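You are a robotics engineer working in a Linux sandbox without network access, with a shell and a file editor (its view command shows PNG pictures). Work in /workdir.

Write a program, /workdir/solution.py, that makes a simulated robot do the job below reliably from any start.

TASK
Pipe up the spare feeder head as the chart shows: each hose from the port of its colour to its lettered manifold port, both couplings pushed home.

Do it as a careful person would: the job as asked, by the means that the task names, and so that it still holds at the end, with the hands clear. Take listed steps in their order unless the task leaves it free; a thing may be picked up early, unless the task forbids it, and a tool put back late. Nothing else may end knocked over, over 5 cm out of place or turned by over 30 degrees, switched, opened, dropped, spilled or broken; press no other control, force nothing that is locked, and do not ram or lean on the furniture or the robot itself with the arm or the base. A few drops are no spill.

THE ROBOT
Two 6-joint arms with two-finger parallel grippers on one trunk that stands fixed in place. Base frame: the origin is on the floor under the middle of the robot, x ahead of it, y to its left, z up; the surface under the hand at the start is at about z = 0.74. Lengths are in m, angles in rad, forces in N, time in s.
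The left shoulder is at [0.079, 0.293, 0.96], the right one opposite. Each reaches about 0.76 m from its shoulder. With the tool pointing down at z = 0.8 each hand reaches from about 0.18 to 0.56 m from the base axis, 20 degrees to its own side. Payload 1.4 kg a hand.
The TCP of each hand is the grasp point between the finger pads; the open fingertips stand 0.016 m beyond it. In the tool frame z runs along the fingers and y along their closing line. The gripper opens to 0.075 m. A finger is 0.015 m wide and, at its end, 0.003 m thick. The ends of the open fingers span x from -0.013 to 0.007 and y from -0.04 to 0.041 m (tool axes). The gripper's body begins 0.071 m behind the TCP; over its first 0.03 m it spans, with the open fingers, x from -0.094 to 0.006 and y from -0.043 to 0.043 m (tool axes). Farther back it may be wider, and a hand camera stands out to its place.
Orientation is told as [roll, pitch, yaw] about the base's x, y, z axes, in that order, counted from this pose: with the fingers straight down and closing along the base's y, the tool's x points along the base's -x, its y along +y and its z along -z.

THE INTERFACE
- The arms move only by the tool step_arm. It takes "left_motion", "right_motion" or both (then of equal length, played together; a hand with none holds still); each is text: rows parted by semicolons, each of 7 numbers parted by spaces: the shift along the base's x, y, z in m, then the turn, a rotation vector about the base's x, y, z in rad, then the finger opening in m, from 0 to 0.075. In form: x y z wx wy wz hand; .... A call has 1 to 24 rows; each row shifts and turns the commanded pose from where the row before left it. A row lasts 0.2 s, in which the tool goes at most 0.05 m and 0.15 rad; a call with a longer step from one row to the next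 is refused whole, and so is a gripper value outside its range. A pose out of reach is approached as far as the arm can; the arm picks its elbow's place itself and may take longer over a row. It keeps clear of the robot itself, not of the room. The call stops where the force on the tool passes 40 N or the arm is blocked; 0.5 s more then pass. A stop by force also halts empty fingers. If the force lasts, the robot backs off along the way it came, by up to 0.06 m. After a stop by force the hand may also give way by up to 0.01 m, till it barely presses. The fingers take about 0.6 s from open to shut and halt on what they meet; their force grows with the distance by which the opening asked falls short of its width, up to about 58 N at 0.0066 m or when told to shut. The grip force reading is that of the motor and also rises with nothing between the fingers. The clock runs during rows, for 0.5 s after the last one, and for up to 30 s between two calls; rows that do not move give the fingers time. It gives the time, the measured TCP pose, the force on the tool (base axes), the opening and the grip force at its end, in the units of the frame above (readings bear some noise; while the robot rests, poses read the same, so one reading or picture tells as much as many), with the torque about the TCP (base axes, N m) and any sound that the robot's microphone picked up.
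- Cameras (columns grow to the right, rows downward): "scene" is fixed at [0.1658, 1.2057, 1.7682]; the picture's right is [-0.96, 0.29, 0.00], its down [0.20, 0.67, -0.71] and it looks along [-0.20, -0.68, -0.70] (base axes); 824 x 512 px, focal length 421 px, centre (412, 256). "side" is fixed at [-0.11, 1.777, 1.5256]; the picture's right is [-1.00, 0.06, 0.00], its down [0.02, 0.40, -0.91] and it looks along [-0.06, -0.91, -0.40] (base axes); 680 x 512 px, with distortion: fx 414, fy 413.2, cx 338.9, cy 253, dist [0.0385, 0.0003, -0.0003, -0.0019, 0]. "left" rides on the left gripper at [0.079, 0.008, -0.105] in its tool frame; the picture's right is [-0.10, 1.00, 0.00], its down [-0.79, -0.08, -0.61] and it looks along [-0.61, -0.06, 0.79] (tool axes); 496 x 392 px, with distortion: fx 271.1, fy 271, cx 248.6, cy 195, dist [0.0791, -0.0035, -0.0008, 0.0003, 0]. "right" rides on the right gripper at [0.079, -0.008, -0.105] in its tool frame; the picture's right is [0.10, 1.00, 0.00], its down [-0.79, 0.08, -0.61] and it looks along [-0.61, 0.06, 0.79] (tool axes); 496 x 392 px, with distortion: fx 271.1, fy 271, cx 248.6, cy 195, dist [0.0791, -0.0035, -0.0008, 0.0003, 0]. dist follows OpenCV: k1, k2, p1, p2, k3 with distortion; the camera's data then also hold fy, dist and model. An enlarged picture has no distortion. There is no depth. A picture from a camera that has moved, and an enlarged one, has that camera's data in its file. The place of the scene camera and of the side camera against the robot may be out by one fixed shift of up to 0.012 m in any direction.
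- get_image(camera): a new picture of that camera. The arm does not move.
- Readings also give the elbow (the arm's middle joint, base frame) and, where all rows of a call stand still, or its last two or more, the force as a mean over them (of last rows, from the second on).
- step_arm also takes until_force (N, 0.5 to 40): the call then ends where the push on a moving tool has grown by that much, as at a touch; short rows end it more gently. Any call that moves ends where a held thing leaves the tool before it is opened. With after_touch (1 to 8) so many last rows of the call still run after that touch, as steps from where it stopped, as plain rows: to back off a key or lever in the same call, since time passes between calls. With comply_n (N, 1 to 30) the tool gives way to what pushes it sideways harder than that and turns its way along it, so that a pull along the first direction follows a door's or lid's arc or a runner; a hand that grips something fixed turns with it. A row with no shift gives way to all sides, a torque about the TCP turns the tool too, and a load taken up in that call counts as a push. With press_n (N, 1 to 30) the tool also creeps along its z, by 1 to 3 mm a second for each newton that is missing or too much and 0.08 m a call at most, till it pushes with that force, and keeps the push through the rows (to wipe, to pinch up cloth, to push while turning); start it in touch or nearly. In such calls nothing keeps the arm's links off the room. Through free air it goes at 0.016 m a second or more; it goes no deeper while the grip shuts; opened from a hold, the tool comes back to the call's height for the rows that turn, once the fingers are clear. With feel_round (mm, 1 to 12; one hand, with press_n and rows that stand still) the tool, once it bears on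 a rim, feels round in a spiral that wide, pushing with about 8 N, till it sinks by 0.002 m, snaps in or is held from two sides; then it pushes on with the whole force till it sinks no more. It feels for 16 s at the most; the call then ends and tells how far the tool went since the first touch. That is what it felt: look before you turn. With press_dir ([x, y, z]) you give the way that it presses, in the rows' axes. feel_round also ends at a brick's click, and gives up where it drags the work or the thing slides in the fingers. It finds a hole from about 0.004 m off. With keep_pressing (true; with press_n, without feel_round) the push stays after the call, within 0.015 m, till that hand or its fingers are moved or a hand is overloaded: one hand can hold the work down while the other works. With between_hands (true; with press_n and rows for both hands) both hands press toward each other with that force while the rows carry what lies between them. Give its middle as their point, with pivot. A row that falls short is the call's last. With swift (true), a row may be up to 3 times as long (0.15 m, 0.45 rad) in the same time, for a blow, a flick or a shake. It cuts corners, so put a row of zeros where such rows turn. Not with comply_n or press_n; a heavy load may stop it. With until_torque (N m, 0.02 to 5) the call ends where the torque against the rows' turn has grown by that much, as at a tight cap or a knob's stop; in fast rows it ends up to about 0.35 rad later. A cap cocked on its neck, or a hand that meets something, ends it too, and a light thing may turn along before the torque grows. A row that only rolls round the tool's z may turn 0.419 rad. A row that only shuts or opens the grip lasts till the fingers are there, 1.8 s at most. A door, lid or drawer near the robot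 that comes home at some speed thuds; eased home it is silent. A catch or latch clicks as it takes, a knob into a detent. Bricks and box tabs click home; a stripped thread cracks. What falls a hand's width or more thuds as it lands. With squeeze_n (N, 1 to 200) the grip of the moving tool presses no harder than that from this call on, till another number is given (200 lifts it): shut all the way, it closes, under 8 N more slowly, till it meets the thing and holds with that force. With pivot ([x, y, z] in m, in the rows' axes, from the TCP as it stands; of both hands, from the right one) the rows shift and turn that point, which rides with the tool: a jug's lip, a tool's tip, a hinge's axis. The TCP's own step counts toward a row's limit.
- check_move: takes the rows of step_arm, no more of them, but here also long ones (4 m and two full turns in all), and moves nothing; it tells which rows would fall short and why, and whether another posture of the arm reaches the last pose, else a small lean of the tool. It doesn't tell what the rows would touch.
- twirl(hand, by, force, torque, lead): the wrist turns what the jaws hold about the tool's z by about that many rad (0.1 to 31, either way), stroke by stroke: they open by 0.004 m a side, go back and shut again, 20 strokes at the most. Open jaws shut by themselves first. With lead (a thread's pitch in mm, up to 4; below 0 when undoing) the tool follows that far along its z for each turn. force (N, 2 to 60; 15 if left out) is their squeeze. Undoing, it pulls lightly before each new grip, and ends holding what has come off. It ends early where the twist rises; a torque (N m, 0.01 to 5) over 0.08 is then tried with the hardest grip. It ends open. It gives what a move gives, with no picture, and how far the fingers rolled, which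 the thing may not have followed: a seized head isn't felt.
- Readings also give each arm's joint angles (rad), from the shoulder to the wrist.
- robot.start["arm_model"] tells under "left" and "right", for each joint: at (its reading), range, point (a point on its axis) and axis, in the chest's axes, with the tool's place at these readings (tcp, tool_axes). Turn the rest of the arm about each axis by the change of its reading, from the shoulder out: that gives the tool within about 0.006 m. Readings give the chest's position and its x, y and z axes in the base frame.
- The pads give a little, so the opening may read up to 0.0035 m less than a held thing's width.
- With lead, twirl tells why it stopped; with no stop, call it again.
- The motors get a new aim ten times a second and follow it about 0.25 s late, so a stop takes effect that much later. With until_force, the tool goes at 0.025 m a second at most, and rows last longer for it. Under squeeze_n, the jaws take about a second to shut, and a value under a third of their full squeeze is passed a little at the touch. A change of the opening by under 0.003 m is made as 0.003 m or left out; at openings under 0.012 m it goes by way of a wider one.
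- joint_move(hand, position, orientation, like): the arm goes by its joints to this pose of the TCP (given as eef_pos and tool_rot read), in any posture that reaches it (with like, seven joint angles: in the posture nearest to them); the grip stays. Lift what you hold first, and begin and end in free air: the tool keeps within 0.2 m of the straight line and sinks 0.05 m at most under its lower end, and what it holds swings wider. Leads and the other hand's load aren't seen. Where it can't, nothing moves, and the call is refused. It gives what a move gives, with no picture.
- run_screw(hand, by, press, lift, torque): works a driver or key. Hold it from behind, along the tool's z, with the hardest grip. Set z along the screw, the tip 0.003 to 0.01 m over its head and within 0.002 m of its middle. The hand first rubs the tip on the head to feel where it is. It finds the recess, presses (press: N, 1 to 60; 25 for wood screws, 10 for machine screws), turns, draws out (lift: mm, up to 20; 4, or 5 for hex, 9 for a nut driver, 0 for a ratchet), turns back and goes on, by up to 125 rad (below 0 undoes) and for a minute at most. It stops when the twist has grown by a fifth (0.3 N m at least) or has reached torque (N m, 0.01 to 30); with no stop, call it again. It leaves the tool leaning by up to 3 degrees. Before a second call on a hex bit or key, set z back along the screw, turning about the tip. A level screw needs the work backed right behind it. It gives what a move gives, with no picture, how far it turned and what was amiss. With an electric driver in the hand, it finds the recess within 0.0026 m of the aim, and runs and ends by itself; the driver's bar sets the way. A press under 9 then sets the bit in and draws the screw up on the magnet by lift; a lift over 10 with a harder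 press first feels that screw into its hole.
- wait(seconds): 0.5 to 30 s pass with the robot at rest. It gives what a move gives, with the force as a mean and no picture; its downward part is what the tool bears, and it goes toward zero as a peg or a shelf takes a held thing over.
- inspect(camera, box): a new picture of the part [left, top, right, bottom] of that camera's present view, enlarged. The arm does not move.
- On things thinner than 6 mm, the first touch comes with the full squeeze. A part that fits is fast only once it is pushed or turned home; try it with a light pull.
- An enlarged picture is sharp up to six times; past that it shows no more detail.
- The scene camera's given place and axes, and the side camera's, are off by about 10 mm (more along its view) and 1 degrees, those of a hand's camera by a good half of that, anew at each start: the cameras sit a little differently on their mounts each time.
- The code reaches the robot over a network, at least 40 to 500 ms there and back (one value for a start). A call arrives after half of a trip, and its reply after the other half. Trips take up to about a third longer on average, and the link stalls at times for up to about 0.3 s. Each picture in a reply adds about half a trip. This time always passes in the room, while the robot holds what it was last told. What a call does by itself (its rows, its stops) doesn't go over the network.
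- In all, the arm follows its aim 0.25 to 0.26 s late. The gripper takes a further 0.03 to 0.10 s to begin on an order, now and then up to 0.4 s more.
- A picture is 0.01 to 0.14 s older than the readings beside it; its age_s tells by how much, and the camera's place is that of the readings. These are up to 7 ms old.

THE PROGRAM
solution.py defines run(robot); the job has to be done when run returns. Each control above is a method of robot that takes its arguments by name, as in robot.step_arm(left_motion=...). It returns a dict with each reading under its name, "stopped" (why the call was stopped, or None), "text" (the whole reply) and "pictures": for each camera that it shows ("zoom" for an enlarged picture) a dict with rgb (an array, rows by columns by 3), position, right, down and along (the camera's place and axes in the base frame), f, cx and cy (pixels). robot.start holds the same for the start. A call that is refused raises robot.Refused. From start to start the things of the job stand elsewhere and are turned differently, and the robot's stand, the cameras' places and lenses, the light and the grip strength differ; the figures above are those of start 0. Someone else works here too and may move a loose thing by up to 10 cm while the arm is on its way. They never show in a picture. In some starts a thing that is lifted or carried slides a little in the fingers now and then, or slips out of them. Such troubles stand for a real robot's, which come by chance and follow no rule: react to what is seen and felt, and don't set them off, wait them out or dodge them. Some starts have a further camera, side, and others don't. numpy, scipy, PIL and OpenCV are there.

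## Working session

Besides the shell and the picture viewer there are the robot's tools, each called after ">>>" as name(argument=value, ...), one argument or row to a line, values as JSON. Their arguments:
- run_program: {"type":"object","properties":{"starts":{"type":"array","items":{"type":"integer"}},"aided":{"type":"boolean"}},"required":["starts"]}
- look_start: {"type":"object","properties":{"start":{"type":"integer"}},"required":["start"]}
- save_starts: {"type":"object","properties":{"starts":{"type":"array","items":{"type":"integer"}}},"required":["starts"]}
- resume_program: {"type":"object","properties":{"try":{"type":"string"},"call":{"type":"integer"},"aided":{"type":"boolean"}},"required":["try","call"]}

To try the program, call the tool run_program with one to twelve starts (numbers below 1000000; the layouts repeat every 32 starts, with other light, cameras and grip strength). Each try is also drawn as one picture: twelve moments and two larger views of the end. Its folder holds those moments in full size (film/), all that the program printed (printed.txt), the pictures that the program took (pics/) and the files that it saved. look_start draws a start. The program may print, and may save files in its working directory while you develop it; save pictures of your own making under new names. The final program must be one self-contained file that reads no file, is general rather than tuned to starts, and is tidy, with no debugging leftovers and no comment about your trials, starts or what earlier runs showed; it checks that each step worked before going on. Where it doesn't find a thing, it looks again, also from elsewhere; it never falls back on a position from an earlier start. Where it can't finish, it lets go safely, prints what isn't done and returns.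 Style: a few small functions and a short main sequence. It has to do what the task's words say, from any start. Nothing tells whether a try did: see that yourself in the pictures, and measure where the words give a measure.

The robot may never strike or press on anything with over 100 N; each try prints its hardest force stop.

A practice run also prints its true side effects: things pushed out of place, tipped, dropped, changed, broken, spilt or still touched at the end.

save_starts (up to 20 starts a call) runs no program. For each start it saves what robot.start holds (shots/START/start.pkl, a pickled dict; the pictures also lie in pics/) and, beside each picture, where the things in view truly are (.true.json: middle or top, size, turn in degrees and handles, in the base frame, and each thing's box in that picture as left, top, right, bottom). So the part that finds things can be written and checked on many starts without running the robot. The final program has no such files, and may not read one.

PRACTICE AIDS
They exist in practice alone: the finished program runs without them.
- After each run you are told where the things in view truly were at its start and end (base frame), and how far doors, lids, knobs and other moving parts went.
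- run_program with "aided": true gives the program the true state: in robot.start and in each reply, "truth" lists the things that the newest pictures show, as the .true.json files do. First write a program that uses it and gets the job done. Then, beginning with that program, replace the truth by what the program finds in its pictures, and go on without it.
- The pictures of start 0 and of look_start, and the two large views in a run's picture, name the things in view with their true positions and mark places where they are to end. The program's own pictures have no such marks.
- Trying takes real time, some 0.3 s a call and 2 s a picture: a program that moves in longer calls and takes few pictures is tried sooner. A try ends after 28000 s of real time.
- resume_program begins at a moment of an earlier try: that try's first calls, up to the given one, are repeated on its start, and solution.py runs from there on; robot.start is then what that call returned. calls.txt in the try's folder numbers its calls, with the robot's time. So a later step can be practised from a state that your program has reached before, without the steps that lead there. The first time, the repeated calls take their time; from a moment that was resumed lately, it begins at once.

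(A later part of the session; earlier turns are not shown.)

```bash
cd /workdir; cat src/p1_core.py src/p2_head.py
```

```text
"""Pipe up the feeder head: five hoses, each from its coloured port to its lettered port."""
import cv2
import numpy as np
from scipy.ndimage import gaussian_filter1d
from scipy.optimize import least_squares
from scipy.spatial.transform import Rotation

BENCH = 0.74
UP = np.array([0.0, 0.0, 1.0])
FINGERS_DOWN = np.diag([-1.0, 1.0, -1.0])
WIDE = 0.075

# The head, in its own frame: origin in the middle manifold port, x into the ports, y to the left.
PORT_Y = np.array([185, 140, 90, 45, 0, -45, -90, -140, -185, -230]) / 1000
PORT_HEIGHT = 0.040
MANIFOLD = [2, 3, 4, 5, 6]


# ---------------------------------------------------------------- geometry

def turn(vector):
    return cv2.Rodrigues(np.asarray(vector, float))[0]


def turn_between(start, end):
    return Rotation.from_matrix(end @ start.T).as_rotvec()


def unit(vector):
    return vector / np.linalg.norm(vector, axis=-1, keepdims=True)


def frame(point, axes=np.eye(3)):
    pose = np.eye(4)
    pose[:3, :3], pose[:3, 3] = axes, point
    return pose


def place(pose, points):
    return np.asarray(points) @ pose[:3, :3].T + pose[:3, 3]


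def nudge(six):
    """The pose for a shift and a rotation vector."""
    return frame(six[:3], turn(six[3:6]))


def change(start, end):
    """The shift and the rotation vector, in base axes, from one pose to another."""
    return np.r_[end[:3, 3] - start[:3, 3], turn_between(start[:3, :3], end[:3, :3])]


def rows_for(six, pace):
    count = int(max(np.linalg.norm(six[:3]) / pace, np.linalg.norm(six[3:]) / 0.14)) + 1
    return [six / count] * count


def shifted(pose, by):
    return frame(by) @ pose


def hand_axes(yaw, tilt):
    """Fingers down, leant forward by tilt, then turned about the vertical by yaw."""
    return turn(UP * yaw) @ turn([0, -tilt, 0]) @ FINGERS_DOWN


def grid(us, vs):
    """Points (u, v, 0), with u along the rows and v along the columns."""
    u, v = np.meshgrid(us, vs, indexing="ij")
    return np.dstack([u, v, np.zeros_like(u)])


# ---------------------------------------------------------------- arms and cameras

class Arm:
    """One arm. Poses are true ones: the calibrated joint offsets are applied to the readings."""
    JOINTS = [0, 1, 3, 4, 5, 6]

    def __init__(self, robot, side):
        self.robot, self.side = robot, side
        model, chest = robot.start["arm_model"][side], np.array(robot.start["chest position"])
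        self.rest, self.limits, self.points, axes = (
            np.array(model[key])[self.JOINTS] for key in ("at", "range", "point", "axis"))
        self.points, self.axes = self.points + chest, unit(axes)
        self.tool = frame(chest + model["tcp"], Rotation.from_matrix(np.transpose(model["tool_axes"])).as_matrix())
        self.offsets, self.mount, self.play_angle = np.zeros(6), np.zeros(6), 0.0
        self.grip = WIDE
        self.take(robot.start)

    def take(self, reply):
        self.reply = reply
        self.joints = np.array(reply[self.side + "_joint angles"])[self.JOINTS]
        self.read = frame(reply[self.side + "_eef_pos"],
                          Rotation.from_euler("xyz", reply[self.side + "_tool_rot"]).as_matrix() @ FINGERS_DOWN)
        self.width = reply[self.side + "_width"]
        self.force = np.array(reply[self.side + "_force"])

    def chain(self, joints):
        """The tool's pose, and a point on each joint's axis with that axis."""
        pose, points, axes = np.eye(4), [], []
        for point, axis, angle in zip(self.points, self.axes, joints - self.rest):
            points.append(place(pose, point))
            axes.append(pose[:3, :3] @ axis)
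            spin = turn(axis * angle)
            pose = pose @ frame(point - spin @ point, spin)
        return pose @ self.tool, np.array(points), np.array(axes)

    def correction(self, joints):
        """What takes a pose as read at these joint angles to the true one."""
        read, points, axes = self.chain(joints)
        weight = np.cross(place(read, [-0.035, 0, -0.13]) - points[4], -UP) @ axes[4]
        slack = np.eye(6)[4] * self.play_angle * np.tanh(weight / 0.004)
        return self.chain(joints + self.offsets + slack)[0] @ np.linalg.inv(read)

    @property
    def pose(self):
        return self.correction(self.joints) @ self.read

    def solve(self, pose, margin=0.05):
        """Joint readings that give this true pose, or None."""
        low, high = self.limits[:, 0] + margin, self.limits[:, 1] - margin
        low[2] = max(low[2], 0.5)
        away = pose[:3, 3] - self.points[0]
        joints = np.array([np.arctan2(away[1], away[0]) * self.axes[0, 2], 0.6, 1.5, 0.8, 1.57, 0.0])
        for _ in range(30):
            now, points, axes = self.chain(joints + self.offsets)
            miss = np.r_[pose[:3, 3] - now[:3, 3], 0.2 * turn_between(now[:3, :3], pose[:3, :3])]
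            if np.linalg.norm(miss) < 1e-4:
                return joints
            slope = np.vstack([np.cross(axes, now[:3, 3] - points).T, 0.2 * axes.T])
            step = np.linalg.solve(slope.T @ slope + 1e-4 * np.eye(6), slope.T @ miss)
            joints = np.clip(joints + step * min(1, 0.7 / np.abs(step).max()), low, high)
        return None

    def reading_for(self, pose):
        joints = self.solve(pose, margin=0.0)
        return np.linalg.inv(self.correction(self.joints if joints is None else joints)) @ pose

    def play(self, rows, **options):
        """Run rows of a shift and a turn each. False if they were stopped."""
        for first in range(0, len(rows), 24):
            text = ";".join(" ".join("%.5f" % v for v in (*row, self.grip)) for row in rows[first:first + 24])
            self.take(self.robot.step_arm(**{self.side + "_motion": text}, **options))
            if self.reply["stopped"]:
                return False
        return True

    def move(self, *poses, pace=0.045, rest=1, **options):
        """Go through these poses in straight lines, at pace metres a row."""
        rows, last = [], self.read
        for goal in map(self.reading_for, poses):
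            rows += rows_for(change(last, goal), pace)
            last = goal
        return self.play(rows + [np.zeros(6)] * rest, **options)

    def set_grip(self, width, **options):
        self.grip = width
        self.play([np.zeros(6)] * 2, **options)

    def look(self, box=None):
        if box is None:
            return Shot(self, self.robot.get_image(camera=self.side)["pictures"][self.side])
        box = [int(v) for v in box]
        return Shot(self, self.robot.inspect(camera=self.side, box=box)["pictures"]["zoom"])


class Shot:
    """A picture of a hand camera."""

    def __init__(self, arm, picture):
        self.arm, self.joints, self.tool_read = arm, arm.joints, arm.read
        self.rgb = picture["rgb"]
        self.focal = np.array([picture["f"], picture.get("fy", picture["f"])])
        self.centre = np.array([picture["cx"], picture["cy"]])
        self.dist = np.array(picture.get("dist", np.zeros(5)), float)
        axes = np.transpose([picture["right"], picture["down"], picture["along"]])
        self.read = frame(picture["position"], Rotation.from_matrix(axes).as_matrix())
        self.update()

    def update(self):
        correction = self.arm.correction(self.joints)
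        self.pose, self.tool = correction @ self.read @ nudge(self.arm.mount), correction @ self.tool_read

    @property
    def eye(self):
        return self.pose[:3, 3]

    def pixels(self, points, pose=None):
        local = place(np.linalg.inv(self.pose if pose is None else pose), points)
        depth = np.maximum(local[..., 2], 1e-3)
        x, y = local[..., 0] / depth, local[..., 1] / depth
        k1, k2, p1, p2, k3 = self.dist
        r2 = np.minimum(x * x + y * y, 4)
        gain = 1 + r2 * (k1 + r2 * (k2 + r2 * k3))
        return np.stack([x * gain + 2 * p1 * x * y + p2 * (r2 + 2 * x * x),
                         y * gain + 2 * p2 * x * y + p1 * (r2 + 2 * y * y)], -1) * self.focal + self.centre

    def on_level(self, pixels, height):
        """Where the rays of these pixels meet a level plane."""
        flat = (np.reshape(pixels, (-1, 1, 2)) - self.centre) / self.focal
        flat = cv2.undistortPoints(flat, np.eye(3), self.dist).reshape(-1, 2)
        rays = np.c_[flat, np.ones(len(flat))] @ self.pose[:3, :3].T
        return self.eye + rays * (height - self.eye[2]) / rays[:, 2:]

    def sample(self, points, image=None):
        """The image's values where a grid of points shows; zero outside it."""
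        at = self.pixels(points).astype(np.float32)
        image = self.rgb.astype(np.float32) if image is None else image
        return cv2.remap(image, at[..., 0], at[..., 1], cv2.INTER_LINEAR)


# ---------------------------------------------------------------- the head, and calibration on it

FACE_STEP = 0.0005


def face_points(head, ys, zs):
    """A grid on the face of the head that holds the ports."""
    return place(head, grid(zs, ys)[..., ::-1])


def disc(radius):
    """A round kernel with a soft edge; the radius is in pixels."""
    span = np.arange(-15, 16)
    return np.clip(radius + 0.5 - np.hypot(*np.meshgrid(span, span)), 0, 1).astype(np.float32)


def holes(shot, head, ys, zs):
    """Pixels of the dark, round holes that show in this part of the head's face."""
    light = shot.sample(face_points(head, ys, zs)).max(axis=2)
    core, rim = disc(0.0046 / FACE_STEP), disc(0.007 / FACE_STEP)
    match = cv2.filter2D(light, -1, (rim - core) / (rim - core).sum() - core / core.sum())
    soft = cv2.GaussianBlur(light, (0, 0), 1.5)
    peaks = (match == cv2.dilate(match, np.ones((21, 21)))) & (match > 4)
    angles = np.linspace(0, 2 * np.pi, 24, endpoint=False)
    circle = np.array([np.cos(angles), np.sin(angles)]) / FACE_STEP
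    found = []
    for row, col in np.argwhere(peaks[20:-20, 20:-20]) + 20:
        def around(radius):
            return soft[tuple(np.rint(circle * radius + [[row], [col]]).astype(int))]
        if around(0.009).min() < 1.45 * around(0.002).max() + 4 or around(0.009).max() > 1.6 * around(0.009).min():
            continue
        fine = [(a - c) / (2 * (a - 2 * b + c)) * FACE_STEP
                for a, b, c in (match[row - 1:row + 2, col], match[row, col - 1:col + 2])]
        found.append(shot.pixels(place(head, [0, ys[col] + fine[1], zs[row] + fine[0]])))
    return np.reshape(found, (-1, 2))


def ports(head):
    return place(head, np.outer(PORT_Y, [0, 1, 0]))


def ring_colours(shot, spots, radius):
    """The colour on a circle round each of these points of the head's face."""
    angles = np.linspace(0, 2 * np.pi, 24, endpoint=False)
    return np.median(shot.sample(spots[:, None] + radius * np.c_[0 * angles, np.cos(angles), np.sin(angles)]), axis=1)


def match_row(shot, pixels):
    """Match holes to the row of ports: the head's pose, and the pixel of each port that shows."""
    if len(pixels) < 4:
        return None, {}
    spots = shot.on_level(pixels, BENCH + PORT_HEIGHT)
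    ring, beyond = ring_colours(shot, spots, 0.013), ring_colours(shot, spots, 0.0175)
    ringed = np.linalg.norm(ring - beyond, axis=1) > 0.12 * np.linalg.norm(beyond, axis=1)
    unlike = np.isin(np.arange(len(PORT_Y)), MANIFOLD)[:, None] == ringed
    spots = spots[:, 0] + 1j * spots[:, 1]
    best, answer = 0, (None, {})
    first, second = np.triu_indices(len(PORT_Y), 1)
    for a in spots:
        for b in spots[spots.imag < a.imag]:
            along = (a - b) / (PORT_Y[first] - PORT_Y[second])
            for k in np.flatnonzero((abs(abs(along) - 1) < 0.2) & (abs(along.real) < 0.5)):
                middle = a - along[k] * PORT_Y[first[k]]
                gaps = abs((middle + along[k] * PORT_Y)[:, None] - spots) + unlike
                score = np.exp(-(gaps.min(axis=1) / 0.008) ** 2).sum()
                if score > best:
                    head = frame([middle.real, middle.imag, BENCH + PORT_HEIGHT], turn(UP * np.angle(along[k] / 1j)))
                    seen = {i: pixels[gap.argmin()] for i, gap in enumerate(gaps) if gap.min() < 0.012}
                    best, answer = score, (head, seen)
    return answer if 0 < len(set(answer[1]) & set(MANIFOLD)) < len(answer[1]) else (None, {})


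def search_head(shot):
    """Look for the row of ports anywhere in the picture."""
    pixels = []
    for ahead in (0.14, 0.18, 0.22, 0.27, 0.33):
        wall = frame([shot.eye[0] + ahead, shot.eye[1], BENCH + PORT_HEIGHT])
        for pixel in holes(shot, wall, np.arange(-0.36, 0.36, FACE_STEP), np.arange(-0.09, 0.08, FACE_STEP)):
            if all(np.linalg.norm(pixel - other) > 4 for other in pixels):
                pixels.append(pixel)
    return match_row(shot, np.array(pixels))


def ports_near(shot, head, within):
    """The pixel of each port that shows within this distance of where it is expected."""
    span = np.arange(-within - 0.011, within + 0.011, FACE_STEP)
    seen = {}
    for index, point in enumerate(ports(head)):
        pixels = holes(shot, head, span + PORT_Y[index], span)
        if len(pixels) == 1:
            seen[index] = pixels[0]
    return seen


# The corners of the open fingertips that stand out farthest in the hand's picture, in tool axes.
TIP_CORNERS = np.array([[0.0065, -0.0391, 0.0148], [0.0065, 0.0391, 0.0148]])


def fingertip_pixels(opened, shut):
    """The two open fingertips, from two pictures of the same place; None if they don't stand out."""
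    ratio = np.divide(*(cv2.GaussianBlur(shot.rgb.max(axis=2) + np.float32(1), (0, 0), 0.8) for shot in (opened, shut)))
    ratio /= np.median(ratio)
    cover = np.clip((0.95 - ratio) / (0.95 - np.percentile(ratio, 3)), 0, 1)
    _, labels, sizes, _ = cv2.connectedComponentsWithStats(
        cv2.morphologyEx(np.uint8(cover > 0.45), cv2.MORPH_OPEN, np.ones((3, 3))))
    tips = []
    for label in 1 + np.argsort(sizes[1:, cv2.CC_STAT_AREA])[-2:]:
        rows, cols = np.nonzero(labels == label)
        top = max(rows.min(), 3)
        col = cols[rows < top + 4].mean()
        tips.append([col, top + 2.5 - cover[top - 3:top + 3, int(col):int(col) + 2].mean(axis=1).sum()])
    tips, expected = np.array(sorted(tips)), opened.pixels(place(opened.tool_read, TIP_CORNERS), opened.read)
    return tips if len(tips) == 2 and np.abs(tips - expected).max() < 0.2 * opened.focal[0] else None


def weights(shot, points):
    """Whitens the misses of these points' pixels, given that each joint has a little play."""
    _, pivots, axes = shot.arm.chain(shot.joints)
    base = shot.pixels(points)
    slopes = np.array([(shot.pixels(points - 1e-4 * np.cross(axis, points - pivot)) - base).ravel() / 1e-4
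                       for pivot, axis in zip(pivots, axes)])
    slopes *= np.radians([0.1, 0.1, 0.1, 0.15, 0.2, 0.15])[:, None]
    return np.linalg.inv(np.linalg.cholesky(slopes.T @ slopes + np.eye(base.size) * (0.001 * shot.focal[0]) ** 2))


class Calibration:
    """Fits the head's pose, and each arm's joint offsets and camera mount, to what was seen."""
    SPREAD = np.r_[np.radians([1, 1, 1, 2, 2, 2]), 0.005, 0.005, 0.009, np.radians([0.5, 0.5, 0.5, 0.3])]

    def __init__(self, arms):
        self.arms, self.head = arms, None
        self.sightings, self.tips = [], []

    def add(self, shot, seen):
        self.sightings.append((shot, list(seen), np.array(list(seen.values())),
                               weights(shot, ports(self.head)[list(seen)])))
        self.fit()

    def misfit(self, values):
        self.head = frame(values[:3], turn(UP * values[3]))
        errors = values[4:].reshape(len(self.arms), -1)
        for arm, error in zip(self.arms, errors):
            arm.offsets, arm.mount, arm.play_angle = error[:6], error[6:12], error[12]
        misses = [(errors / self.SPREAD).ravel(), [(values[2] - BENCH - PORT_HEIGHT) / 0.0004]]
        for shot, indices, pixels, weight in self.sightings:
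            shot.update()
            misses.append(weight @ (shot.pixels(ports(self.head)[indices]) - pixels).ravel())
        for shot, pixels in self.tips:
            miss = shot.pixels(place(shot.tool_read, TIP_CORNERS), shot.read @ nudge(shot.arm.mount)) - pixels
            misses.append(miss.ravel() / shot.focal[0] / 0.001)
        return np.concatenate(misses)

    def fit(self):
        start = np.r_[self.head[:3, 3], turn_between(np.eye(3), self.head[:3, :3])[2],
                      np.ravel([np.r_[arm.offsets, arm.mount, arm.play_angle] for arm in self.arms])]
        self.misfit(least_squares(self.misfit, start, loss="soft_l1", f_scale=2.0, x_scale=0.01, max_nfev=12).x)
```

```bash
cd /workdir; cat src/p3_see.py src/p4_fit.py src/dev.py
```

```text
# ---------------------------------------------------------------- hoses and couplings

# Hue in degrees and saturation of each colour, after dividing by the bench's own colour.
HUES = {"red": (0, 1.1), "yellow": (43, 0.72), "green": (136, 0.52), "blue": (-133, 0.7)}
COLOURS = [*HUES, "white"]

# A coupling's frame has its origin in the shoulder that meets the port, and x along the stem.
STEM, BODY, FERRULE, HALF_WIDTH = 0.014, 0.028, 0.008, 0.008
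HOSE_LENGTH, HOSE_RADIUS = 0.43, 0.0033
OCTAGON = np.array([[x, np.cos(a), np.sin(a)] for x in (0, -1) for a in np.radians(np.arange(22.5, 360, 45))])
BODY_CORNERS = OCTAGON * [BODY, HALF_WIDTH / 0.924, HALF_WIDTH / 0.924]

# Boxes in the head's frame: base plate, port blocks, the things on top of them.
HEAD_BOXES = np.array([[[-0.012, -0.255, -0.04], [0.075, 0.21, -0.03]], [[0, -0.25, -0.04], [0.05, 0.205, 0.026]],
                       [[0.03, -0.02, 0], [0.076, 0.02, 0.045]]]
                      + [[[0.012, y - 0.012, 0], [0.062, y + 0.012, 0.052]] for y in np.delete(PORT_Y, MANIFOLD)])
SHUT_FINGERS = np.array([[0.009, y * half, z] for y in (-1, 1) for half, z in ((0.005, 0.019), (0.03, -0.058))])


def box_corners(box):
    return np.array(np.meshgrid(*np.transpose(box))).reshape(3, -1).T


def share(colour, image):
    """How much of this colour each pixel holds, from 0 to 1. In the image the bench is (1, 1, 1)."""
    light = image.mean(axis=-1) + 0.03
    red, green, blue = np.moveaxis(image, -1, 0) / light
    chroma = (2 * red - green - blue) / 6 ** 0.5 + 1j * (green - blue) / 2 ** 0.5
    if colour == "bench":
        return np.float32((abs(chroma) < 0.09) & (abs(light - 0.9) < 0.35))
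    if colour == "white":
        return np.float32(np.clip((light - 1.1) / 0.4, 0, 1) * np.clip((0.3 - abs(chroma)) / 0.12, 0, 1))
    hue, full = HUES[colour]
    chroma = chroma * np.exp(-1j * np.radians(hue))
    return np.float32(np.clip(1.4 * (chroma.real - 1.8 * abs(chroma.imag)) / full - 0.1, 0, 1))


def fill_hull(image, points, value):
    cv2.fillConvexPoly(image, cv2.convexHull(np.int32(np.rint(np.clip(points, -9999, 9999)))), value)


def bench_colour(shot, tint):
    """The colour of the bare bench in this picture: its known tint, as bright as it shows here."""
    pixels = shot.rgb[:len(shot.rgb) // 2:3, ::3].reshape(-1, 3) / tint
    light = pixels.mean(axis=1)
    plain = np.linalg.norm(pixels - light[:, None], axis=1) < 0.055 * light
    return np.float32(tint * np.median(light[plain] if plain.mean() > 0.05 else light))


class BenchMap:
    """The bench from above, put together from the best view of each spot."""
    STEP, CORNER = 0.0015, np.array([0.12, -0.44])
    POINTS = grid(np.arange(0.12, 0.80, STEP), np.arange(-0.44, 0.80, STEP)) + UP * (BENCH + 0.006)

    def __init__(self, boxes):
        self.boxes = boxes
        self.image = np.ones(self.POINTS.shape, np.float32)
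        self.quality = np.zeros(self.POINTS.shape[:2], np.float32)

    def cells(self, points):
        return ((np.asarray(points)[..., :2] - self.CORNER) / self.STEP)[..., ::-1]

    def at(self, layer, points):
        cells = np.float32(self.cells(points))
        return cv2.remap(layer, cells.reshape(-1, cells.shape[-2], 2), None, cv2.INTER_LINEAR).reshape(cells.shape[:-1])

    def add(self, shot, tint):
        """Take in a picture made with the fingers shut."""
        free = np.ones(shot.rgb.shape[:2], np.float32)
        fingers = shot.pixels(place(shot.tool, SHUT_FINGERS))
        fill_hull(free, fingers, 0)
        free[int(fingers[:, 1].max()) - 12:] = 0
        rays = shot.eye - self.POINTS
        quality = np.float32((shot.sample(self.POINTS, free) > 0.99) * rays[..., 2] / (rays ** 2).sum(axis=2) ** 1.5)
        for corners in self.boxes:
            stretch = (shot.eye[2] - self.POINTS[0, 0, 2]) / np.maximum(shot.eye[2] - corners[:, 2:], 0.01)
            fill_hull(quality, self.cells(shot.eye + (corners - shot.eye) * stretch), 0)
        better = quality > self.quality
        self.image[better] = (shot.sample(self.POINTS) / bench_colour(shot, tint))[better]
        self.quality[better] = quality[better]

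    def layer(self, colour):
        """Where this colour shows with bare bench round it."""
        known = np.float32(self.quality > 0)
        ground = cv2.blur(share("bench", self.image) * known, (33, 33)) > 0.3 * cv2.blur(known, (33, 33))
        return share(colour, self.image) * ground

    def couplings(self, colour):
        """Poses of the couplings of this colour, the clearest first."""
        layer, span = self.layer(colour), np.arange(-24, 25) * self.STEP
        scores = []
        for yaw in np.radians(np.arange(0, 360, 10)):
            along, across, _ = np.abs(np.moveaxis(local := grid(span, span) @ turn(UP * yaw), -1, 0))
            body = (along < 0.012) & (across < 0.007)
            beside = (along < 0.016) & (abs(across - 0.016) < 0.004)
            ahead = (abs(local[..., 0] - 0.029) < 0.006) & (across < 0.01)
            hose = (abs(local[..., 0] + 0.031) < 0.005) & (across < 0.004)
            kernel = body / body.sum() - 0.6 * beside / beside.sum() - 0.3 * ahead / ahead.sum() + 0.3 * hose / hose.sum()
            scores.append(cv2.filter2D(layer, -1, np.float32(kernel)))
        thick = cv2.dilate(cv2.erode(cv2.blur(layer, (3, 3)), np.uint8(disc(3.2) > 0.5)), np.ones((5, 5))) > 0.45
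        best, found = np.max(scores, axis=0) * thick, []
        while best.max() > 0.6 and len(found) < 8:
            row, col = np.unravel_index(best.argmax(), best.shape)
            yaw = np.radians(10 * np.argmax([score[row, col] for score in scores]))
            centre = np.r_[self.POINTS[row, col, :2], BENCH + HALF_WIDTH]
            pose = frame(centre, turn(UP * yaw)) @ frame([BODY / 2, 0, 0])
            cv2.circle(best, (int(col), int(row)), 10, 0, -1)
            hose = self.follow(layer, pose)
            dbg('cand', colour, centre, np.degrees(yaw).round(), scores[round(np.degrees(yaw) / 10)][row, col], len(hose))
            found.append((pose, hose))
        return found

    def follow(self, layer, coupling):
        """Points 6 mm apart along the hose that leaves this coupling."""
        point, heading = complex(*place(coupling, [-BODY - FERRULE, 0, 0])[:2]), -complex(*coupling[:2, 0])
        bends = np.radians(np.arange(-36, 37, 3))
        paths, best = [(0.0, heading, [point])], (0.0, [point])
        for _ in range(round(HOSE_LENGTH / 0.006)):
            headings = np.outer([path[1] for path in paths], np.exp(1j * bends))
            ends = np.array([path[2][-1] for path in paths])[:, None] + 0.006 * headings
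            gain = self.at(layer, np.dstack([ends.real, ends.imag])) - 0.3 - 1.2 * bends ** 2
            scores = np.array([path[0] for path in paths])[:, None] + gain
            order = np.transpose(np.unravel_index(np.argsort(-scores, axis=None)[:60], scores.shape))
            paths = [(scores[i, k], headings[i, k], paths[i][2] + [ends[i, k]]) for i, k in order]
            if paths[0][0] > best[0]:
                best = paths[0][0], paths[0][2]
            if paths[0][0] < best[0] - 2.0:
                break
        return np.c_[np.real(best[1]), np.imag(best[1]), np.full(len(best[1]), BENCH + HOSE_RADIUS)]

# ---------------------------------------------------------------- fitting outlines to close-ups

def pieces(corners, parts):
    """A line through these corners, cut into short pieces: (start, end) for each."""
    corners = np.asarray(corners, float)
    steps = np.linspace(0, len(corners) - 1, (len(corners) - 1) * parts + 1)
    points = np.transpose([np.interp(steps, np.arange(len(corners)), column) for column in corners.T])
    return np.stack([points[:-1], points[1:]], axis=1)


def arc(x, radius, half_angle, count):
    """Pieces of a circle round the x axis, to both sides of its top."""
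    angles = np.radians(np.linspace(-half_angle, half_angle, count + 1))
    return pieces(np.c_[np.full(count + 1, x), radius * np.sin(angles), radius * np.cos(angles)], 1)


def fit_edges(shot, pose, edges, spread, image=None):
    """Shift and turn a pose, by about spread, till its edges lie on the picture's. Also gives how well they do."""
    image = np.sqrt(shot.rgb.astype(np.float32)) if image is None else image
    random, reach, total = np.random.default_rng(0), 90, np.zeros(6)
    for scale in (1.0, 0.25):
        def middles(six):
            return shot.pixels(place(pose @ nudge(total + six), edges.mean(axis=1)))
        ends = shot.pixels(place(pose @ nudge(total), edges))
        normals = unit(ends[:, 1] - ends[:, 0])[:, ::-1] * [1, -1]
        slopes = np.array([((middles(1e-4 * step) - middles(0 * step)) * normals).sum(axis=1) / 1e-4 for step in np.eye(6)])
        across = np.arange(-reach, reach + 1)[:, None] * normals[:, None]
        profiles = np.mean([cv2.remap(image, np.float32(across + (ends[:, :1] * (1 - t) + ends[:, 1:] * t)), None,
                                      cv2.INTER_LINEAR, borderMode=cv2.BORDER_REPLICATE)
                            for t in np.linspace(0.1, 0.9, 7)], axis=0).reshape(len(edges), 2 * reach + 1, -1)
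        contrast = np.linalg.norm(gaussian_filter1d(profiles, 1.3, axis=1, order=1), axis=2)
        contrast = contrast / (contrast + 0.25)
        tries = random.normal(size=(8000, 6)) * spread * scale
        for blur in np.geomspace(3 * scale + 0.5, 0.5, 12):
            at = np.clip(tries @ slopes + reach, 0, 2 * reach) + np.arange(len(edges)) * (2 * reach + 1)
            flat = gaussian_filter1d(contrast, blur, axis=1).ravel()
            fits = np.interp(at, np.arange(len(flat)), flat).mean(axis=1)
            order = np.argsort(0.002 * (((total + tries) / spread) ** 2).sum(axis=1) - fits)
            best, fit = tries[order[0]], fits[order[0]]
            one, two, three = tries[order[random.integers(60, size=(3, 800))]]
            tries = np.vstack([tries[order[:60]], one + 0.5 * (two - three)])
        total = total + best
    return pose @ nudge(total), fit


FRONT, REAR = BODY_CORNERS[:8], BODY_CORNERS[8:]
HELD_EDGES = np.concatenate([pieces(FRONT[:4], 4), pieces(REAR[:4], 4), pieces(REAR[4:6], 3), pieces(REAR[6:], 3),
                             pieces([FRONT[1], REAR[1]], 3), pieces([FRONT[2], REAR[2]], 3),
                             arc(-BODY, 0.0055, 80, 6), arc(-BODY - FERRULE, 0.0045, 100, 8)])


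# ================= DEV ONLY
import pickle as _pk, time as _tm, traceback as _tb, os as _os
np.set_printoptions(precision=4, suppress=True, linewidth=200)
_LOG = []
_LAST = {}
def dbg(*a):
    with open('dbg.txt', 'a') as f: print('[%d]' % len(_LOG), *a, file=f)
def _unpack(y):
    x = dict(y); x['pictures'] = {c: {**p, 'rgb': cv2.imdecode(np.frombuffer(p['png'], np.uint8), 1)} for c, p in y.get('pictures', {}).items()}
    return x
def _pack(x):
    y = dict(x); y['pictures'] = {c: {**{a: b for a, b in p.items() if a != 'rgb'}, 'png': cv2.imencode('.png', np.ascontiguousarray(p['rgb']))[1].tobytes()} for c, p in x.get('pictures', {}).items()}
    return y
class _Rec:
    def __init__(s, r):
        s._r = r; s.start = r.start; s.Refused = r.Refused; s.old = []
        if r.start.get('time', 1) > 0.01:
            name, n = open('/workdir/replay.txt').read().split()
            st, L = _pk.load(open('/workdir/runs/%s/log.pkl' % name, 'rb'))
            s.start = _unpack(st); s.old = L[:int(n)]
            dbg('replay', name, n, r.start.get('time'), s.old[-1][2].get('time'))
        _LAST.update(s.start)
    def __getattr__(s, n):
        def call(**k):
            if len(_LOG) < len(s.old):
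                e = s.old[len(_LOG)]
                if e[0] != n: raise RuntimeError('replay diverged at %d: %s vs %s' % (len(_LOG) + 1, e[0], n))
                if e[1] != k: dbg('replay args differ')
                _LOG.append(e); x = _unpack(e[2])
            else:
                x = getattr(s._r, n)(**k); _LOG.append((n, k, _pack(x)))
            _LAST.update(x); return x
        return call
_run = run
def run(robot):
    r = _Rec(robot); t = _tm.time(); c = _tm.process_time()
    try: _run(r)
    except Exception: dbg(_tb.format_exc()); print(_tb.format_exc()[-600:])
    finally:
        _pk.dump((_pack(r.start), _LOG), open('log.pkl', 'wb'))
        dbg('real %.0f cpu %.0f' % (_tm.time() - t, _tm.process_time() - c))
```

```bash
cd /workdir; cat exp_cal.py exp_push.py; cat rp.py off.py lg.py build.sh
```

```text
def view_of(target, distance, yaw, tilt, roll=0):
    """A pose from which the target shows in the open part of the picture, above the fingertips."""
    axes = hand_axes(np.radians(yaw), np.radians(tilt)) @ turn(UP * np.radians(roll))
    return frame(target - axes @ (np.array([-0.33, 0, 0.94]) * distance + [0.079, 0, -0.105]), axes)

def home(arm): return frame([0.22, 0.50 if arm.side=='left' else -0.46, 1.0], hand_axes(0.7 if arm.side=='left' else -0.7, 0.1))

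def calibrate(arms):
    cal = Calibration(arms)
    left, right = arms
    right.move(home(right))
    for arm in arms:
        arm.grip = WIDE
        y = 0.16 if arm is left else 0.02
        arm.move(frame([0.29, y, 0.95], hand_axes(0, 0.1)), frame([0.29, y, 0.87], hand_axes(0, 0)), rest=2)
        opened = arm.look([115, 50, 385, 215])
        arm.set_grip(0.0)
        tips = fingertip_pixels(opened, arm.look([115, 50, 385, 215])); dbg('tips', tips is not None)
        if tips is not None: cal.tips.append((opened, tips))
        if arm is left:
            arm.move(frame([0.32, 0.19, 0.95], hand_axes(0, 0.44)))
            shot = arm.look()
            cal.head, seen = search_head(shot); dbg('head', cal.head[:3, 3], list(seen))
            cal.add(shot, seen)
        views = [(0.08,.22,0,38,0), (0,.28,0,35,45), (-.1,.28,-25,35,-50), (-.15,.22,0,33,0)] if arm is left else \
                [(-.15,.30,10,25,0), (-.18,.22,0,38,0), (-.18,.28,10,35,45), (-.18,.28,10,35,-45)]
        for y, d, yaw, tilt, roll in views:
            pose = view_of(place(cal.head, [0, y, 0]), d, yaw, tilt, roll)
            if arm.solve(pose) is None: dbg('no reach', y, d, yaw, tilt); continue
            ok = arm.move(pose)
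            shot = arm.look()
            head, seen = search_head(shot)
            if len(seen) >= 4:
                cal.add(shot, seen)
            dbg(arm.side, ok, list(seen), cal.head[:3, 3])
        cal.survey(arm)
        arm.move(home(arm))
    return cal
Calibration.survey = lambda cal, arm: None
K = np.array([300, 300, 300, 14, 14, 14.])
Z = np.zeros(6)
def give(arm, force, at):
    pose, points, axes = arm.chain(arm.joints)
    torque = np.einsum('ij,ij->i', np.cross(at - points, force), axes)
    return change(pose, arm.chain(arm.joints + torque / K)[0])

def sound(arm): return [l for l in arm.reply['text'].split('\n') if 'sound' in l or 'click' in l], arm.reply['stopped']

def run(robot):
    arms = left, right = [Arm(robot, 'left'), Arm(robot, 'right')]
    cal = calibrate(arms)
    yaw = np.radians(-10)
    c = frame([0.412, 0.304, 0.748], turn(UP * yaw)) @ frame([0.002, -0.003, 0])
    ax = hand_axes(0, np.radians(30))
    hold = frame(np.array([-0.0235, 0, -0.0075]) - ax @ [0.0065, 0, 0.015], ax)
    g = c @ hold
    left.grip = 0.04
    left.move(shifted(g, UP * 0.15), shifted(g, UP * 0.04), rest=2)
    left.move(shifted(g, UP * 0.006), pace=0.012, rest=1)
    left.move(g)
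    left.set_grip(0.0)
    inhand = np.linalg.inv(left.pose) @ c
    port = cal.head @ frame([0, PORT_Y[2], 0])
    def at(gap): return port @ frame([-gap, 0, 0]) @ np.linalg.inv(inhand)
    def now(): return np.linalg.inv(port) @ left.pose @ inhand
    def rep(name):
        m = now()
        dbg(name, (m[:3, 3] * 1000).round(1), np.degrees(turn_between(np.eye(3), m[:3, :3])).round(1), 'F', left.force, sound(left))
    left.move(shifted(g, UP * 0.06), shifted(at(0.045), UP * 0.03), at(0.04), rest=2)
    p = port[:3, 3]
    right.take(left.reply)
    right.move(frame([0.25, -0.1, 0.95], hand_axes(0.6, 0.3)), view_of(p + [-0.015, 0, 0], 0.28, 80, 42), rest=2)
    sh = right.look(); u, v = sh.pixels(p + [-0.018, 0, 0.0])
    rep('standoff')
    rings = np.concatenate([arc(0, .0075, 150, 16), arc(0, .0044, 180, 16)])
    def sight(name):
        nonlocal inhand, port
        s = left.look([185, 140, 305, 236])
        c, f = fit_edges(s, s.tool @ inhand, HELD_EDGES, np.r_[.003, .0007, .002, np.radians([1, 6, 1])])
        p = port = fit_edges(s, port, rings, np.r_[1e-6, .002, .002, 1e-6, 1e-6, 1e-6])[0] if name == 'far' else port
        inhand = np.linalg.inv(s.tool) @ c
        tip = place(np.linalg.inv(p) @ c, [STEM, 0, 0])
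        dbg(name, 'tip', (tip * 1000).round(1), np.degrees(turn_between(p[:3, :3], c[:3, :3])).round(1), 'inhand', (change(np.eye(4), hold @ inhand) * [1000, 1000, 1000, 57.3, 57.3, 57.3]).round(1), 'F', left.force, sound(left),
            [(t['centre'], t['tilt']) for t in _LAST['truth'] if t['name'] == 'red coupling' and t['centre'][2] > 0.76])
        return tip
    left.move(at(0.048)); left.move(at(0.046)); tip = sight('far')
    for x in (-0.010, -0.005, -0.003):
        m = np.r_[np.array([x, 0, 0.0]) - tip, 0, 0, 0]
        left.play(rows_for(m, 0.002)); tip = sight(x)
    last, F, ahead, depth, inhand0 = Z, 0, tip[0], tip[0], inhand
    for n in range(24):
        new = give(left, np.array([F, 0, 0.]), place(left.pose @ inhand, [0.01, 0, 0]))
        step = max(0, depth + 0.002 - ahead); ahead += step
        fix = np.r_[step, 0, 0.00025 * np.clip(left.force[2], -4, 4), 0, 0, 0]
        if not left.play(rows_for(new - last + fix, 0.003)): last = Z; sight('stopped'); break
        last = new
        before, depth = depth, place(np.linalg.inv(port) @ left.pose @ inhand0, [STEM, 0, 0])[0] - 0.00027 * F
        sight((F, '%.1f %.1f' % (ahead * 1000, depth * 1000)))
        if sound(left)[0]: break
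        if depth - before < 0.001: F += 2
        if F > 22: break
    right.look([u - 40, v - 32, u + 40, v + 32])
    left.play(rows_for(-last, 0.01) + [Z]); sight('eased')
    pull = give(left, np.array([-4, 0, 0.]), place(left.pose @ inhand, [0.01, 0, 0]))
    left.play(rows_for(pull, 0.005) + [Z]); sight('pull')
    left.play(rows_for(-pull, 0.01) + [Z]); sight('eased')
    left.set_grip(0.035); sight('open'); right.look([u - 40, v - 32, u + 40, v + 32])
"""offline replay: runs solution code against a log; keeps all Shots by call number"""
import pickle,numpy as np,cv2,glob,os,sys
from lg import full
from mont import mont
np.set_printoptions(precision=4,suppress=True,linewidth=200)
class End(BaseException): pass
def replay(d,upto=None,src=None,quiet=True):
    d=full(d);st,L=pickle.load(open(d+'/log.pkl','rb'))
    code=open(src or d+'/solution.py').read()
    code=code[:code.index('# ================= DEV ONLY')]
    G={};log=[];last={}
    def un(y):
        x=dict(y);x['pictures']={c:{**p,'rgb':cv2.imdecode(np.frombuffer(p['png'],np.uint8),1)} for c,p in y.get('pictures',{}).items()};return x
    class R:
        start=un(st)
        class Refused(Exception): pass
        def __getattr__(s,n):
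            def call(**k):
                if len(log)>=(upto or len(L)): raise End()
                e=L[len(log)]
                if e[0]!=n: print('diverged',len(log)+1,e[0],n); raise End()
                log.append(e);x=un(e[2]);last.update(x);return x
            return call
    import pickle as _pk
    G.update(dbg=(lambda *a:None) if quiet else (lambda *a:print('[%d]'%len(log),*a)),_LAST=last,_LOG=log,_pk=_pk)
    exec(compile(code,d+'/solution.py','exec'),G)
    S={};keep={}
    for cname in ('Calibration','Job'):
        if cname in G:
            def wrap(cname=cname,old=G[cname].__init__):
                def init(s,*a,**k): keep[cname]=s;old(s,*a,**k)
                return init
            G[cname].__init__=wrap()
    old=G['Shot'].__init__
    def init(s,*a,**k): old(s,*a,**k);S[len(log)]=s;s.truth=log[-1][2].get('truth');s.width=s.arm.width
    G['Shot'].__init__=init
    try: G['run'](R())
    except End: pass
    G['Shot'].__init__=old
    return G,S,keep,L
import pickle,numpy as np,cv2,glob,time
from mont import mont
np.set_printoptions(precision=3,suppress=True,linewidth=200)
def code(): return ''.join(open(f).read() for f in sorted(glob.glob('src/p*.py')))
def dbg(*a): pass
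def mk(G,v):
    s=G['Shot'].__new__(G['Shot']);s.__dict__.update(v);return s
def data(G,d):
    head,sv,cl,tr,rest=pickle.load(open('v/d%d.pkl'%d,'rb'))
    return head,[mk(G,v) for v in sv],[mk(G,v) for v in cl],tr,[mk(G,v) for v in rest]
import pickle,glob,json,types,numpy as np,cv2
from mont import mont
np.set_printoptions(precision=4,suppress=True,linewidth=200)
def full(d):
    d=str(d)
    g=glob.glob(f'runs/{d}')or glob.glob(f'runs/{d}_*'); return g[0]
def load(d):
    d=full(d)
    st,L=pickle.load(open(f'{d}/log.pkl','rb'))
    if 'pictures' not in st:
        F=sorted([f for f in glob.glob(f'{d}/pics/*.png') if not f.split('/')[-1].startswith('000')],key=lambda f:int(f.split('/')[-1].split('_')[0]));i=0
        for n,k,r in L:
            for c,p in r['pictures'].items(): p['file']=F[i];i+=1
    return st,L
def img(p): return cv2.imread(p['file'])[...,::-1].copy() if 'file' in p else cv2.imdecode(np.frombuffer(p['png'],np.uint8),1)
def pics(d,lo=0,hi=10**6):
    return [(i+1,p) for i,(n,k,r) in enumerate(load(d)[1]) for p in r['pictures'].values() if lo<=i+1<=hi]
def show(d,lo=0,hi=10**6,cols=4,scale=1,only=None,out='v/a.png'):
    P=[p for p in pics(d,lo,hi) if only is None or p[0] in only];mont([img(f) for i,f in P],out,cols,scale,labels=[i for i,f in P])
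def shots(d,G,cal=None):
    "yield (call number, Shot, reply) ; G = namespace with Arm, Shot"
    st,L=load(d);rb=types.SimpleNamespace(start=st);A={h:G['Arm'](rb,h) for h in ('left','right')}
    if cal:
        for a,(o,m) in zip(A.values(),cal): a.offsets,a.mount=o,m
    for i,(n,k,r) in enumerate(L):
        if 'left_eef_pos' in r:
            for a in A.values(): a.take(r)
        for p in r['pictures'].values():
            if k.get('camera') in A:
                s=G['Shot'](A[k['camera']],{**p,'rgb':img(p)});s.width=A[k['camera']].width
                yield i+1,s,r
if __name__=='__main__':
    import sys
    a=sys.argv
    show(a[1],int(a[2]),int(a[3]),int(a[4]) if len(a)>4 else 4,float(a[5]) if len(a)>5 else 0.8)
cat src/p*.py exp_cal.py exp.py src/dev.py > solution.py; python -c "import ast;ast.parse(open('solution.py').read())"
```

View /workdir/start0/pics/000_scene.png

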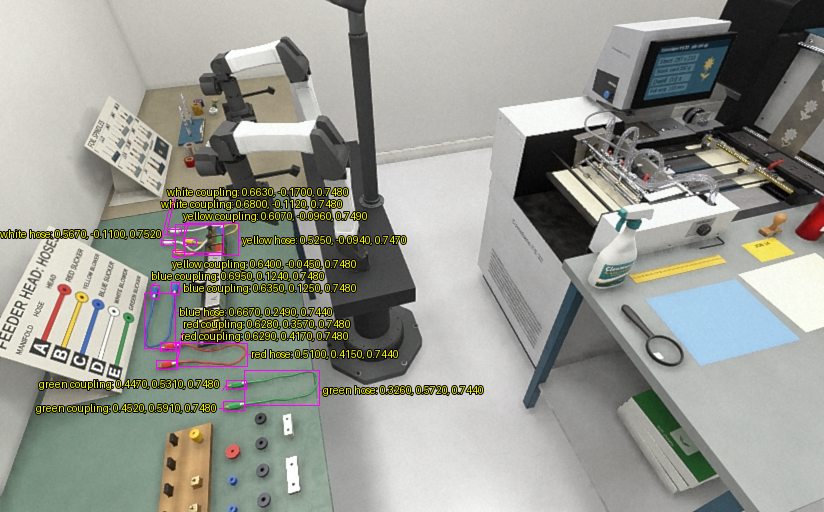

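```bash
cd /workdir; cat exp_survey.py t11.py t14.py mont.py; ls v runs; ls shots/0 shots/0/pics; cat shots/0/pics/000_scene.true.json | head -c 2500
```

```text
def zoom_at(arm, sh, point, half):
    sh.joints, sh.tool_read0 = arm.joints, sh.tool_read
    cam = arm.correction(arm.joints) @ arm.read @ np.linalg.inv(sh.tool_read) @ sh.read @ nudge(arm.mount)
    u, v = sh.pixels(np.array(point), cam)
    return arm.look([max(0, u - half), max(0, v - half * .8), min(496, u + half), min(392, v + half * .8)])

def survey(cal, arm):
    C = cal.head[1, 3]
    spots = [(.31, C, 0), (.50, C, 15), (.50, .50, 15), (.31, .52, 0)] if arm.side == 'left' else [(.49, -.17, 15), (.31, -.19, 0)]
    for x, y, tilt in spots:
        pose = frame([x, y, 0.98], hand_axes(0, np.radians(tilt)))
        if arm.solve(pose) is None: dbg('no reach', x, y); continue
        arm.move(pose); sh = arm.look(); dbg('survey')
    things = arm.robot.get_image(camera='scene')['truth']
    n = 0
    for t in things:
        if 'coupling' in t['name'] and (t['centre'][1] > -0.04) == (arm.side == 'left'):
            p = np.array(t['centre']); n += 1
            if n % 2: continue
            yaw = (t['yaw'] + 90 + 180) % 360 - 180
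            if 'blue' in t['name']: options = [(.26, -20, 15), (.28, -20, 25), (.3, -20, 30)]
            else: options = [(.19, yaw, 30), (.22, yaw, 30), (.25, yaw / 2, 30), (.28, 0, 35)]
            for d, a, tilt in options:
                pose = view_of(p, d, a, tilt)
                if arm.solve(pose) is not None:
                    top = lambda q: frame([q[0, 3] * .9, q[1, 3], 0.92], q[:3, :3])
                    arm.move(top(arm.pose), top(pose), pose)
                    zoom_at(arm, copy.copy(sh), p, 75); dbg('close', t['name'], t['centre'], t['yaw'], d, pose[:3, 3])
                    break
    arm.move(frame([arm.pose[0, 3] * .9, arm.pose[1, 3], 0.95], arm.pose[:3, :3]))
import copy
Calibration.survey = survey

def run(robot):
    arms = left, right = [Arm(robot, 'left'), Arm(robot, 'right')]
    cal = calibrate(arms)
from off import *
exec(code())
out=[]
def dbg(*a): C.append(a)
for d in (4,7,16,19,22,27):
    head,sv,cl,tr,rest=data(globals(),d)
    tint={}
    for s in rest:
        if s.side not in tint: c=np.median(s.rgb[60:190].reshape(-1,3),0);tint[s.side]=c/c.mean()
    m=BenchMap([place(head,box_corners(b)) for b in HEAD_BOXES]);t=time.time()
    for s in sv: m.add(s,tint[s.side])
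    t1=time.time();im=np.uint8(np.clip(m.image*110*(m.quality>0)[...,None],0,255)).copy()
    for col in COLOURS:
        C=[]
        for (p,h),c in zip(m.couplings(col),C):
            e=[np.linalg.norm(np.array(t['centre'][:2])-place(p,[-.011,0,0])[:2]) for t in tr if t['name']==col+' coupling']
            if min(e)>.02 or c[4]<.85 or c[5]<50: print(d,*c[1:],'FALSE' if min(e)>.02 else '')
            cv2.arrowedLine(im,*[tuple(int(v) for v in m.cells(place(p,[x,0,0]))) for x in (-.014,.03)],(255,0,255),1)
            for q in m.cells(h): cv2.circle(im,(int(round(q[0])),int(round(q[1]))),1,(0,0,0),-1)
    out.append(im[::-1,::-1])
print(t1-t,time.time()-t1)
mont(out,'v/a.png',2)
from rp import *
import sys
for d in ('011_start19','011_start4','011_start27','011_start7'):
    G,S,keep,L=replay(d)
    cal=keep['Calibration'];print(d,cal.head[:3,3])
    for s,idx,px,w in cal.sightings:
        if s.arm.side=='right': print('  ',s.arm.side,idx,np.abs(s.pixels(G['ports'](cal.head)[idx])-px).max().round(1))
    for k in range(3):
        a=cal.arms[1];print('  ',np.degrees(a.offsets).round(1),(a.mount*[1e3,1e3,1e3,57,57,57]).round(1),np.degrees(a.play_angle).round(2),[s.arm.side for s,p in cal.tips])
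        cal.fit()
import sys
from PIL import Image, ImageDraw
def mont(files, out, cols=2, scale=1.0, crop=None, labels=None):
    ims=[]
    for i,f in enumerate(files):
        im=Image.open(f).convert('RGB') if isinstance(f,str) else Image.fromarray(f)
        if crop: im=im.crop(crop)
        if scale!=1: im=im.resize((int(im.width*scale),int(im.height*scale)),Image.LANCZOS)
        ImageDraw.Draw(im).text((3,3),str(labels[i]) if labels else (f[-30:] if isinstance(f,str) else str(i)),fill=(255,0,255))
        ims.append(im)
    w=max(i.width for i in ims);h=max(i.height for i in ims)
    rows=(len(ims)+cols-1)//cols
    M=Image.new('RGB',(w*cols,h*rows))
    for i,im in enumerate(ims): M.paste(im,((i%cols)*w,(i//cols)*h))
    M.save(out)
if __name__=='__main__':
    mont(sys.argv[4:],sys.argv[1],int(sys.argv[2]),float(sys.argv[3]))
runs:
003_start0
004_start14
004_start21
004_start8
005_start0
005_start1
005_start2
005_start7
006_start10
006_start12
006_start14
006_start3
006_start5
006_start9
007_start14
008_start14
009_start14
010_start14
011_start16
011_start19
011_start22
011_start27
011_start4
011_start7
012_start14
013_start14
014_start14
015_start14
016_start14
017_start14
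018_start14
019_start14
020_start14
021_start14
022_start14

v:
a.png
b.png
d16.pkl
d19.pkl
d22.pkl
d27.pkl
d4.pkl
d7.pkl
shots/0:
pics
start.pkl

shots/0/pics:
000_left.json
000_left.png
000_left.true.json
000_right.json
000_right.png
000_right.true.json
000_scene.json
000_scene.png
000_scene.true.json
000_side.json
000_side.png
000_side.true.json
{"time_s": 0.0, "things": [{"name": "green hose", "centre": [0.326, 0.572, 0.744], "corners": [[0.245, 0.551, 0.743], [0.424, 0.533, 0.748], [0.429, 0.593, 0.748], [0.259, 0.607, 0.743]], "top_z": 0.749, "box": [244, 370, 319, 405]}, {"name": "green coupling", "centre": [0.452, 0.591, 0.748], "size": [0.017, 0.017, 0.05], "yaw": -95.0, "tilt": 90, "foot_top_z": [0.74, 0.757], "box": [223, 401, 244, 410]}, {"name": "green coupling", "centre": [0.447, 0.531, 0.748], "size": [0.017, 0.017, 0.05], "yaw": -95.0, "tilt": 90, "foot_top_z": [0.74, 0.757], "box": [226, 380, 246, 389]}, {"name": "red hose", "centre": [0.51, 0.415, 0.744], "corners": [[0.426, 0.418, 0.743], [0.605, 0.358, 0.748], [0.606, 0.418, 0.748], [0.444, 0.458, 0.743]], "top_z": 0.749, "box": [176, 343, 247, 366]}, {"name": "red coupling", "centre": [0.629, 0.417, 0.748], "size": [0.017, 0.017, 0.05], "yaw": -92.0, "tilt": 90, "foot_top_z": [0.74, 0.757], "box": [156, 360, 177, 369]}, {"name": "red coupling", "centre": [0.628, 0.357, 0.748], "size": [0.017, 0.017, 0.05], "yaw": -92.0, "tilt": 90, "foot_top_z": [0.74, 0.757], "box": [160, 342, 179, 351]}, {"name": "blue hose", "centre": [0.667, 0.249, 0.744], "corners": [[0.648, 0.33, 0.743], [0.635, 0.148, 0.748], [0.695, 0.147, 0.748], [0.691, 0.333, 0.743]], "top_z": 0.749, "box": [144, 293, 175, 348]}, {"name": "blue coupling", "centre": [0.695, 0.124, 0.748], "size": [0.017, 0.017, 0.05], "yaw": 179.0, "tilt":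 90, "foot_top_z": [0.74, 0.757], "box": [151, 285, 159, 298]}, {"name": "blue coupling", "centre": [0.635, 0.125, 0.748], "size": [0.017, 0.017, 0.05], "yaw": 179.0, "tilt": 90, "foot_top_z": [0.74, 0.757], "box": [171, 282, 179, 294]}, {"name": "yellow hose", "centre": [0.525, -0.094, 0.747], "corners": [[0.444, -0.132, 0.743], [0.461, -0.155, 0.745], [0.62, -0.033, 0.748], [0.607, -0.027, 0.748]], "top_z": 0.754, "box": [184, 223, 238, 255]}, {"name": "yellow coupling", "centre": [0.64, -0.045, 0.748], "size": [0.017, 0.017, 0.05], "yaw": -123.0, "tilt": 90, "foot_top_z": [0.74, 0.757], "box": [172, 250, 184, 256]}, {"name": "yellow coupling", "centre": [0.607, -0.096, 0.749], "size": [0.017, 0.017, 0.05], "yaw": -123.0, "tilt": 90, "foot_top_z": [0.74, 0.757], "box": [183, 238, 196, 245]}, {"name": "white hose", "centre": [0.567, -0.11, 0.752], "corners": [[0.493, -0.137, 0.758], [0.641, -0.163, 0.748], [0.658, -0.106, 0.748], [0.575, -0.036, 0.754]], "top_z": 0.768, "box": [175, 224, 223, 252]}, {"name": "white coupling", "centre"
```

```bash
cd /workdir; python t11.py 2>&1 | tail -30; python -c "
from PIL import Image
im=Image.open('v/a.png');print(im.size)"
```

```text
22 white [0.303 0.702 0.748] 80.0 1.1513674 3 FALSE
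22 white [0.303 0.684 0.748] 280.0 1.1461222 3 FALSE
22 white [0.729 0.396 0.748] 210.0 1.1206676 10 FALSE
22 white [ 0.714 -0.009  0.748] 280.0 1.0845357 73 FALSE
22 white [0.72  0.382 0.748] 90.0 0.99494535 64 FALSE
27 red [0.449 0.666 0.748] 200.0 0.8434897 1 FALSE
27 red [0.462 0.673 0.748] 30.0 0.8282286 2 FALSE
27 yellow [ 0.591 -0.236  0.748] 340.0 0.7631446 3 FALSE
27 yellow [ 0.599 -0.173  0.748] 10.0 0.7553726 73 FALSE
27 yellow [ 0.483 -0.225  0.748] 180.0 0.7207686 16 FALSE
27 green [0.602 0.462 0.748] 10.0 1.1275069 37 
27 green [0.588 0.454 0.748] 210.0 0.81375664 3 
27 green [0.615 0.469 0.748] 30.0 0.7960801 4 FALSE
27 blue [0.656 0.012 0.748] 280.0 1.1662288 29 
27 blue [0.456 0.736 0.748] 40.0 0.9694974 1 FALSE
27 blue [0.453 0.799 0.748] 90.0 0.9480475 11 FALSE
27 blue [0.65  0.049 0.748] 90.0 0.84182155 7 FALSE
27 blue [ 0.647 -0.002  0.748] 240.0 0.76138335 3 
27 blue [0.45  0.784 0.748] 270.0 0.66898584 1 FALSE
27 blue [0.444 0.726 0.748] 220.0 0.65253943 2 FALSE
27 blue [0.663 0.025 0.748] 60.0 0.6516688 3 FALSE
27 white [ 0.701 -0.164  0.748] 270.0 1.285015 73 FALSE
27 white [ 0.575 -0.344  0.748] 0.0 1.2565063 73 FALSE
27 white [ 0.573 -0.282  0.748] 0.0 1.2431295 73 FALSE
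27 white [0.327 0.637 0.748] 280.0 1.1523546 3 FALSE
27 white [0.327 0.657 0.748] 80.0 1.1516223 3 FALSE
27 white [0.795 0.283 0.748] 30.0 1.1281626 73 FALSE
27 white [0.731 0.231 0.748] 80.0 1.1036901 66 FALSE
27 white [ 0.699 -0.149  0.748] 270.0 1.0711751 73 FALSE
0.3459901809692383 4.1146509647369385
(1654, 1362)
```

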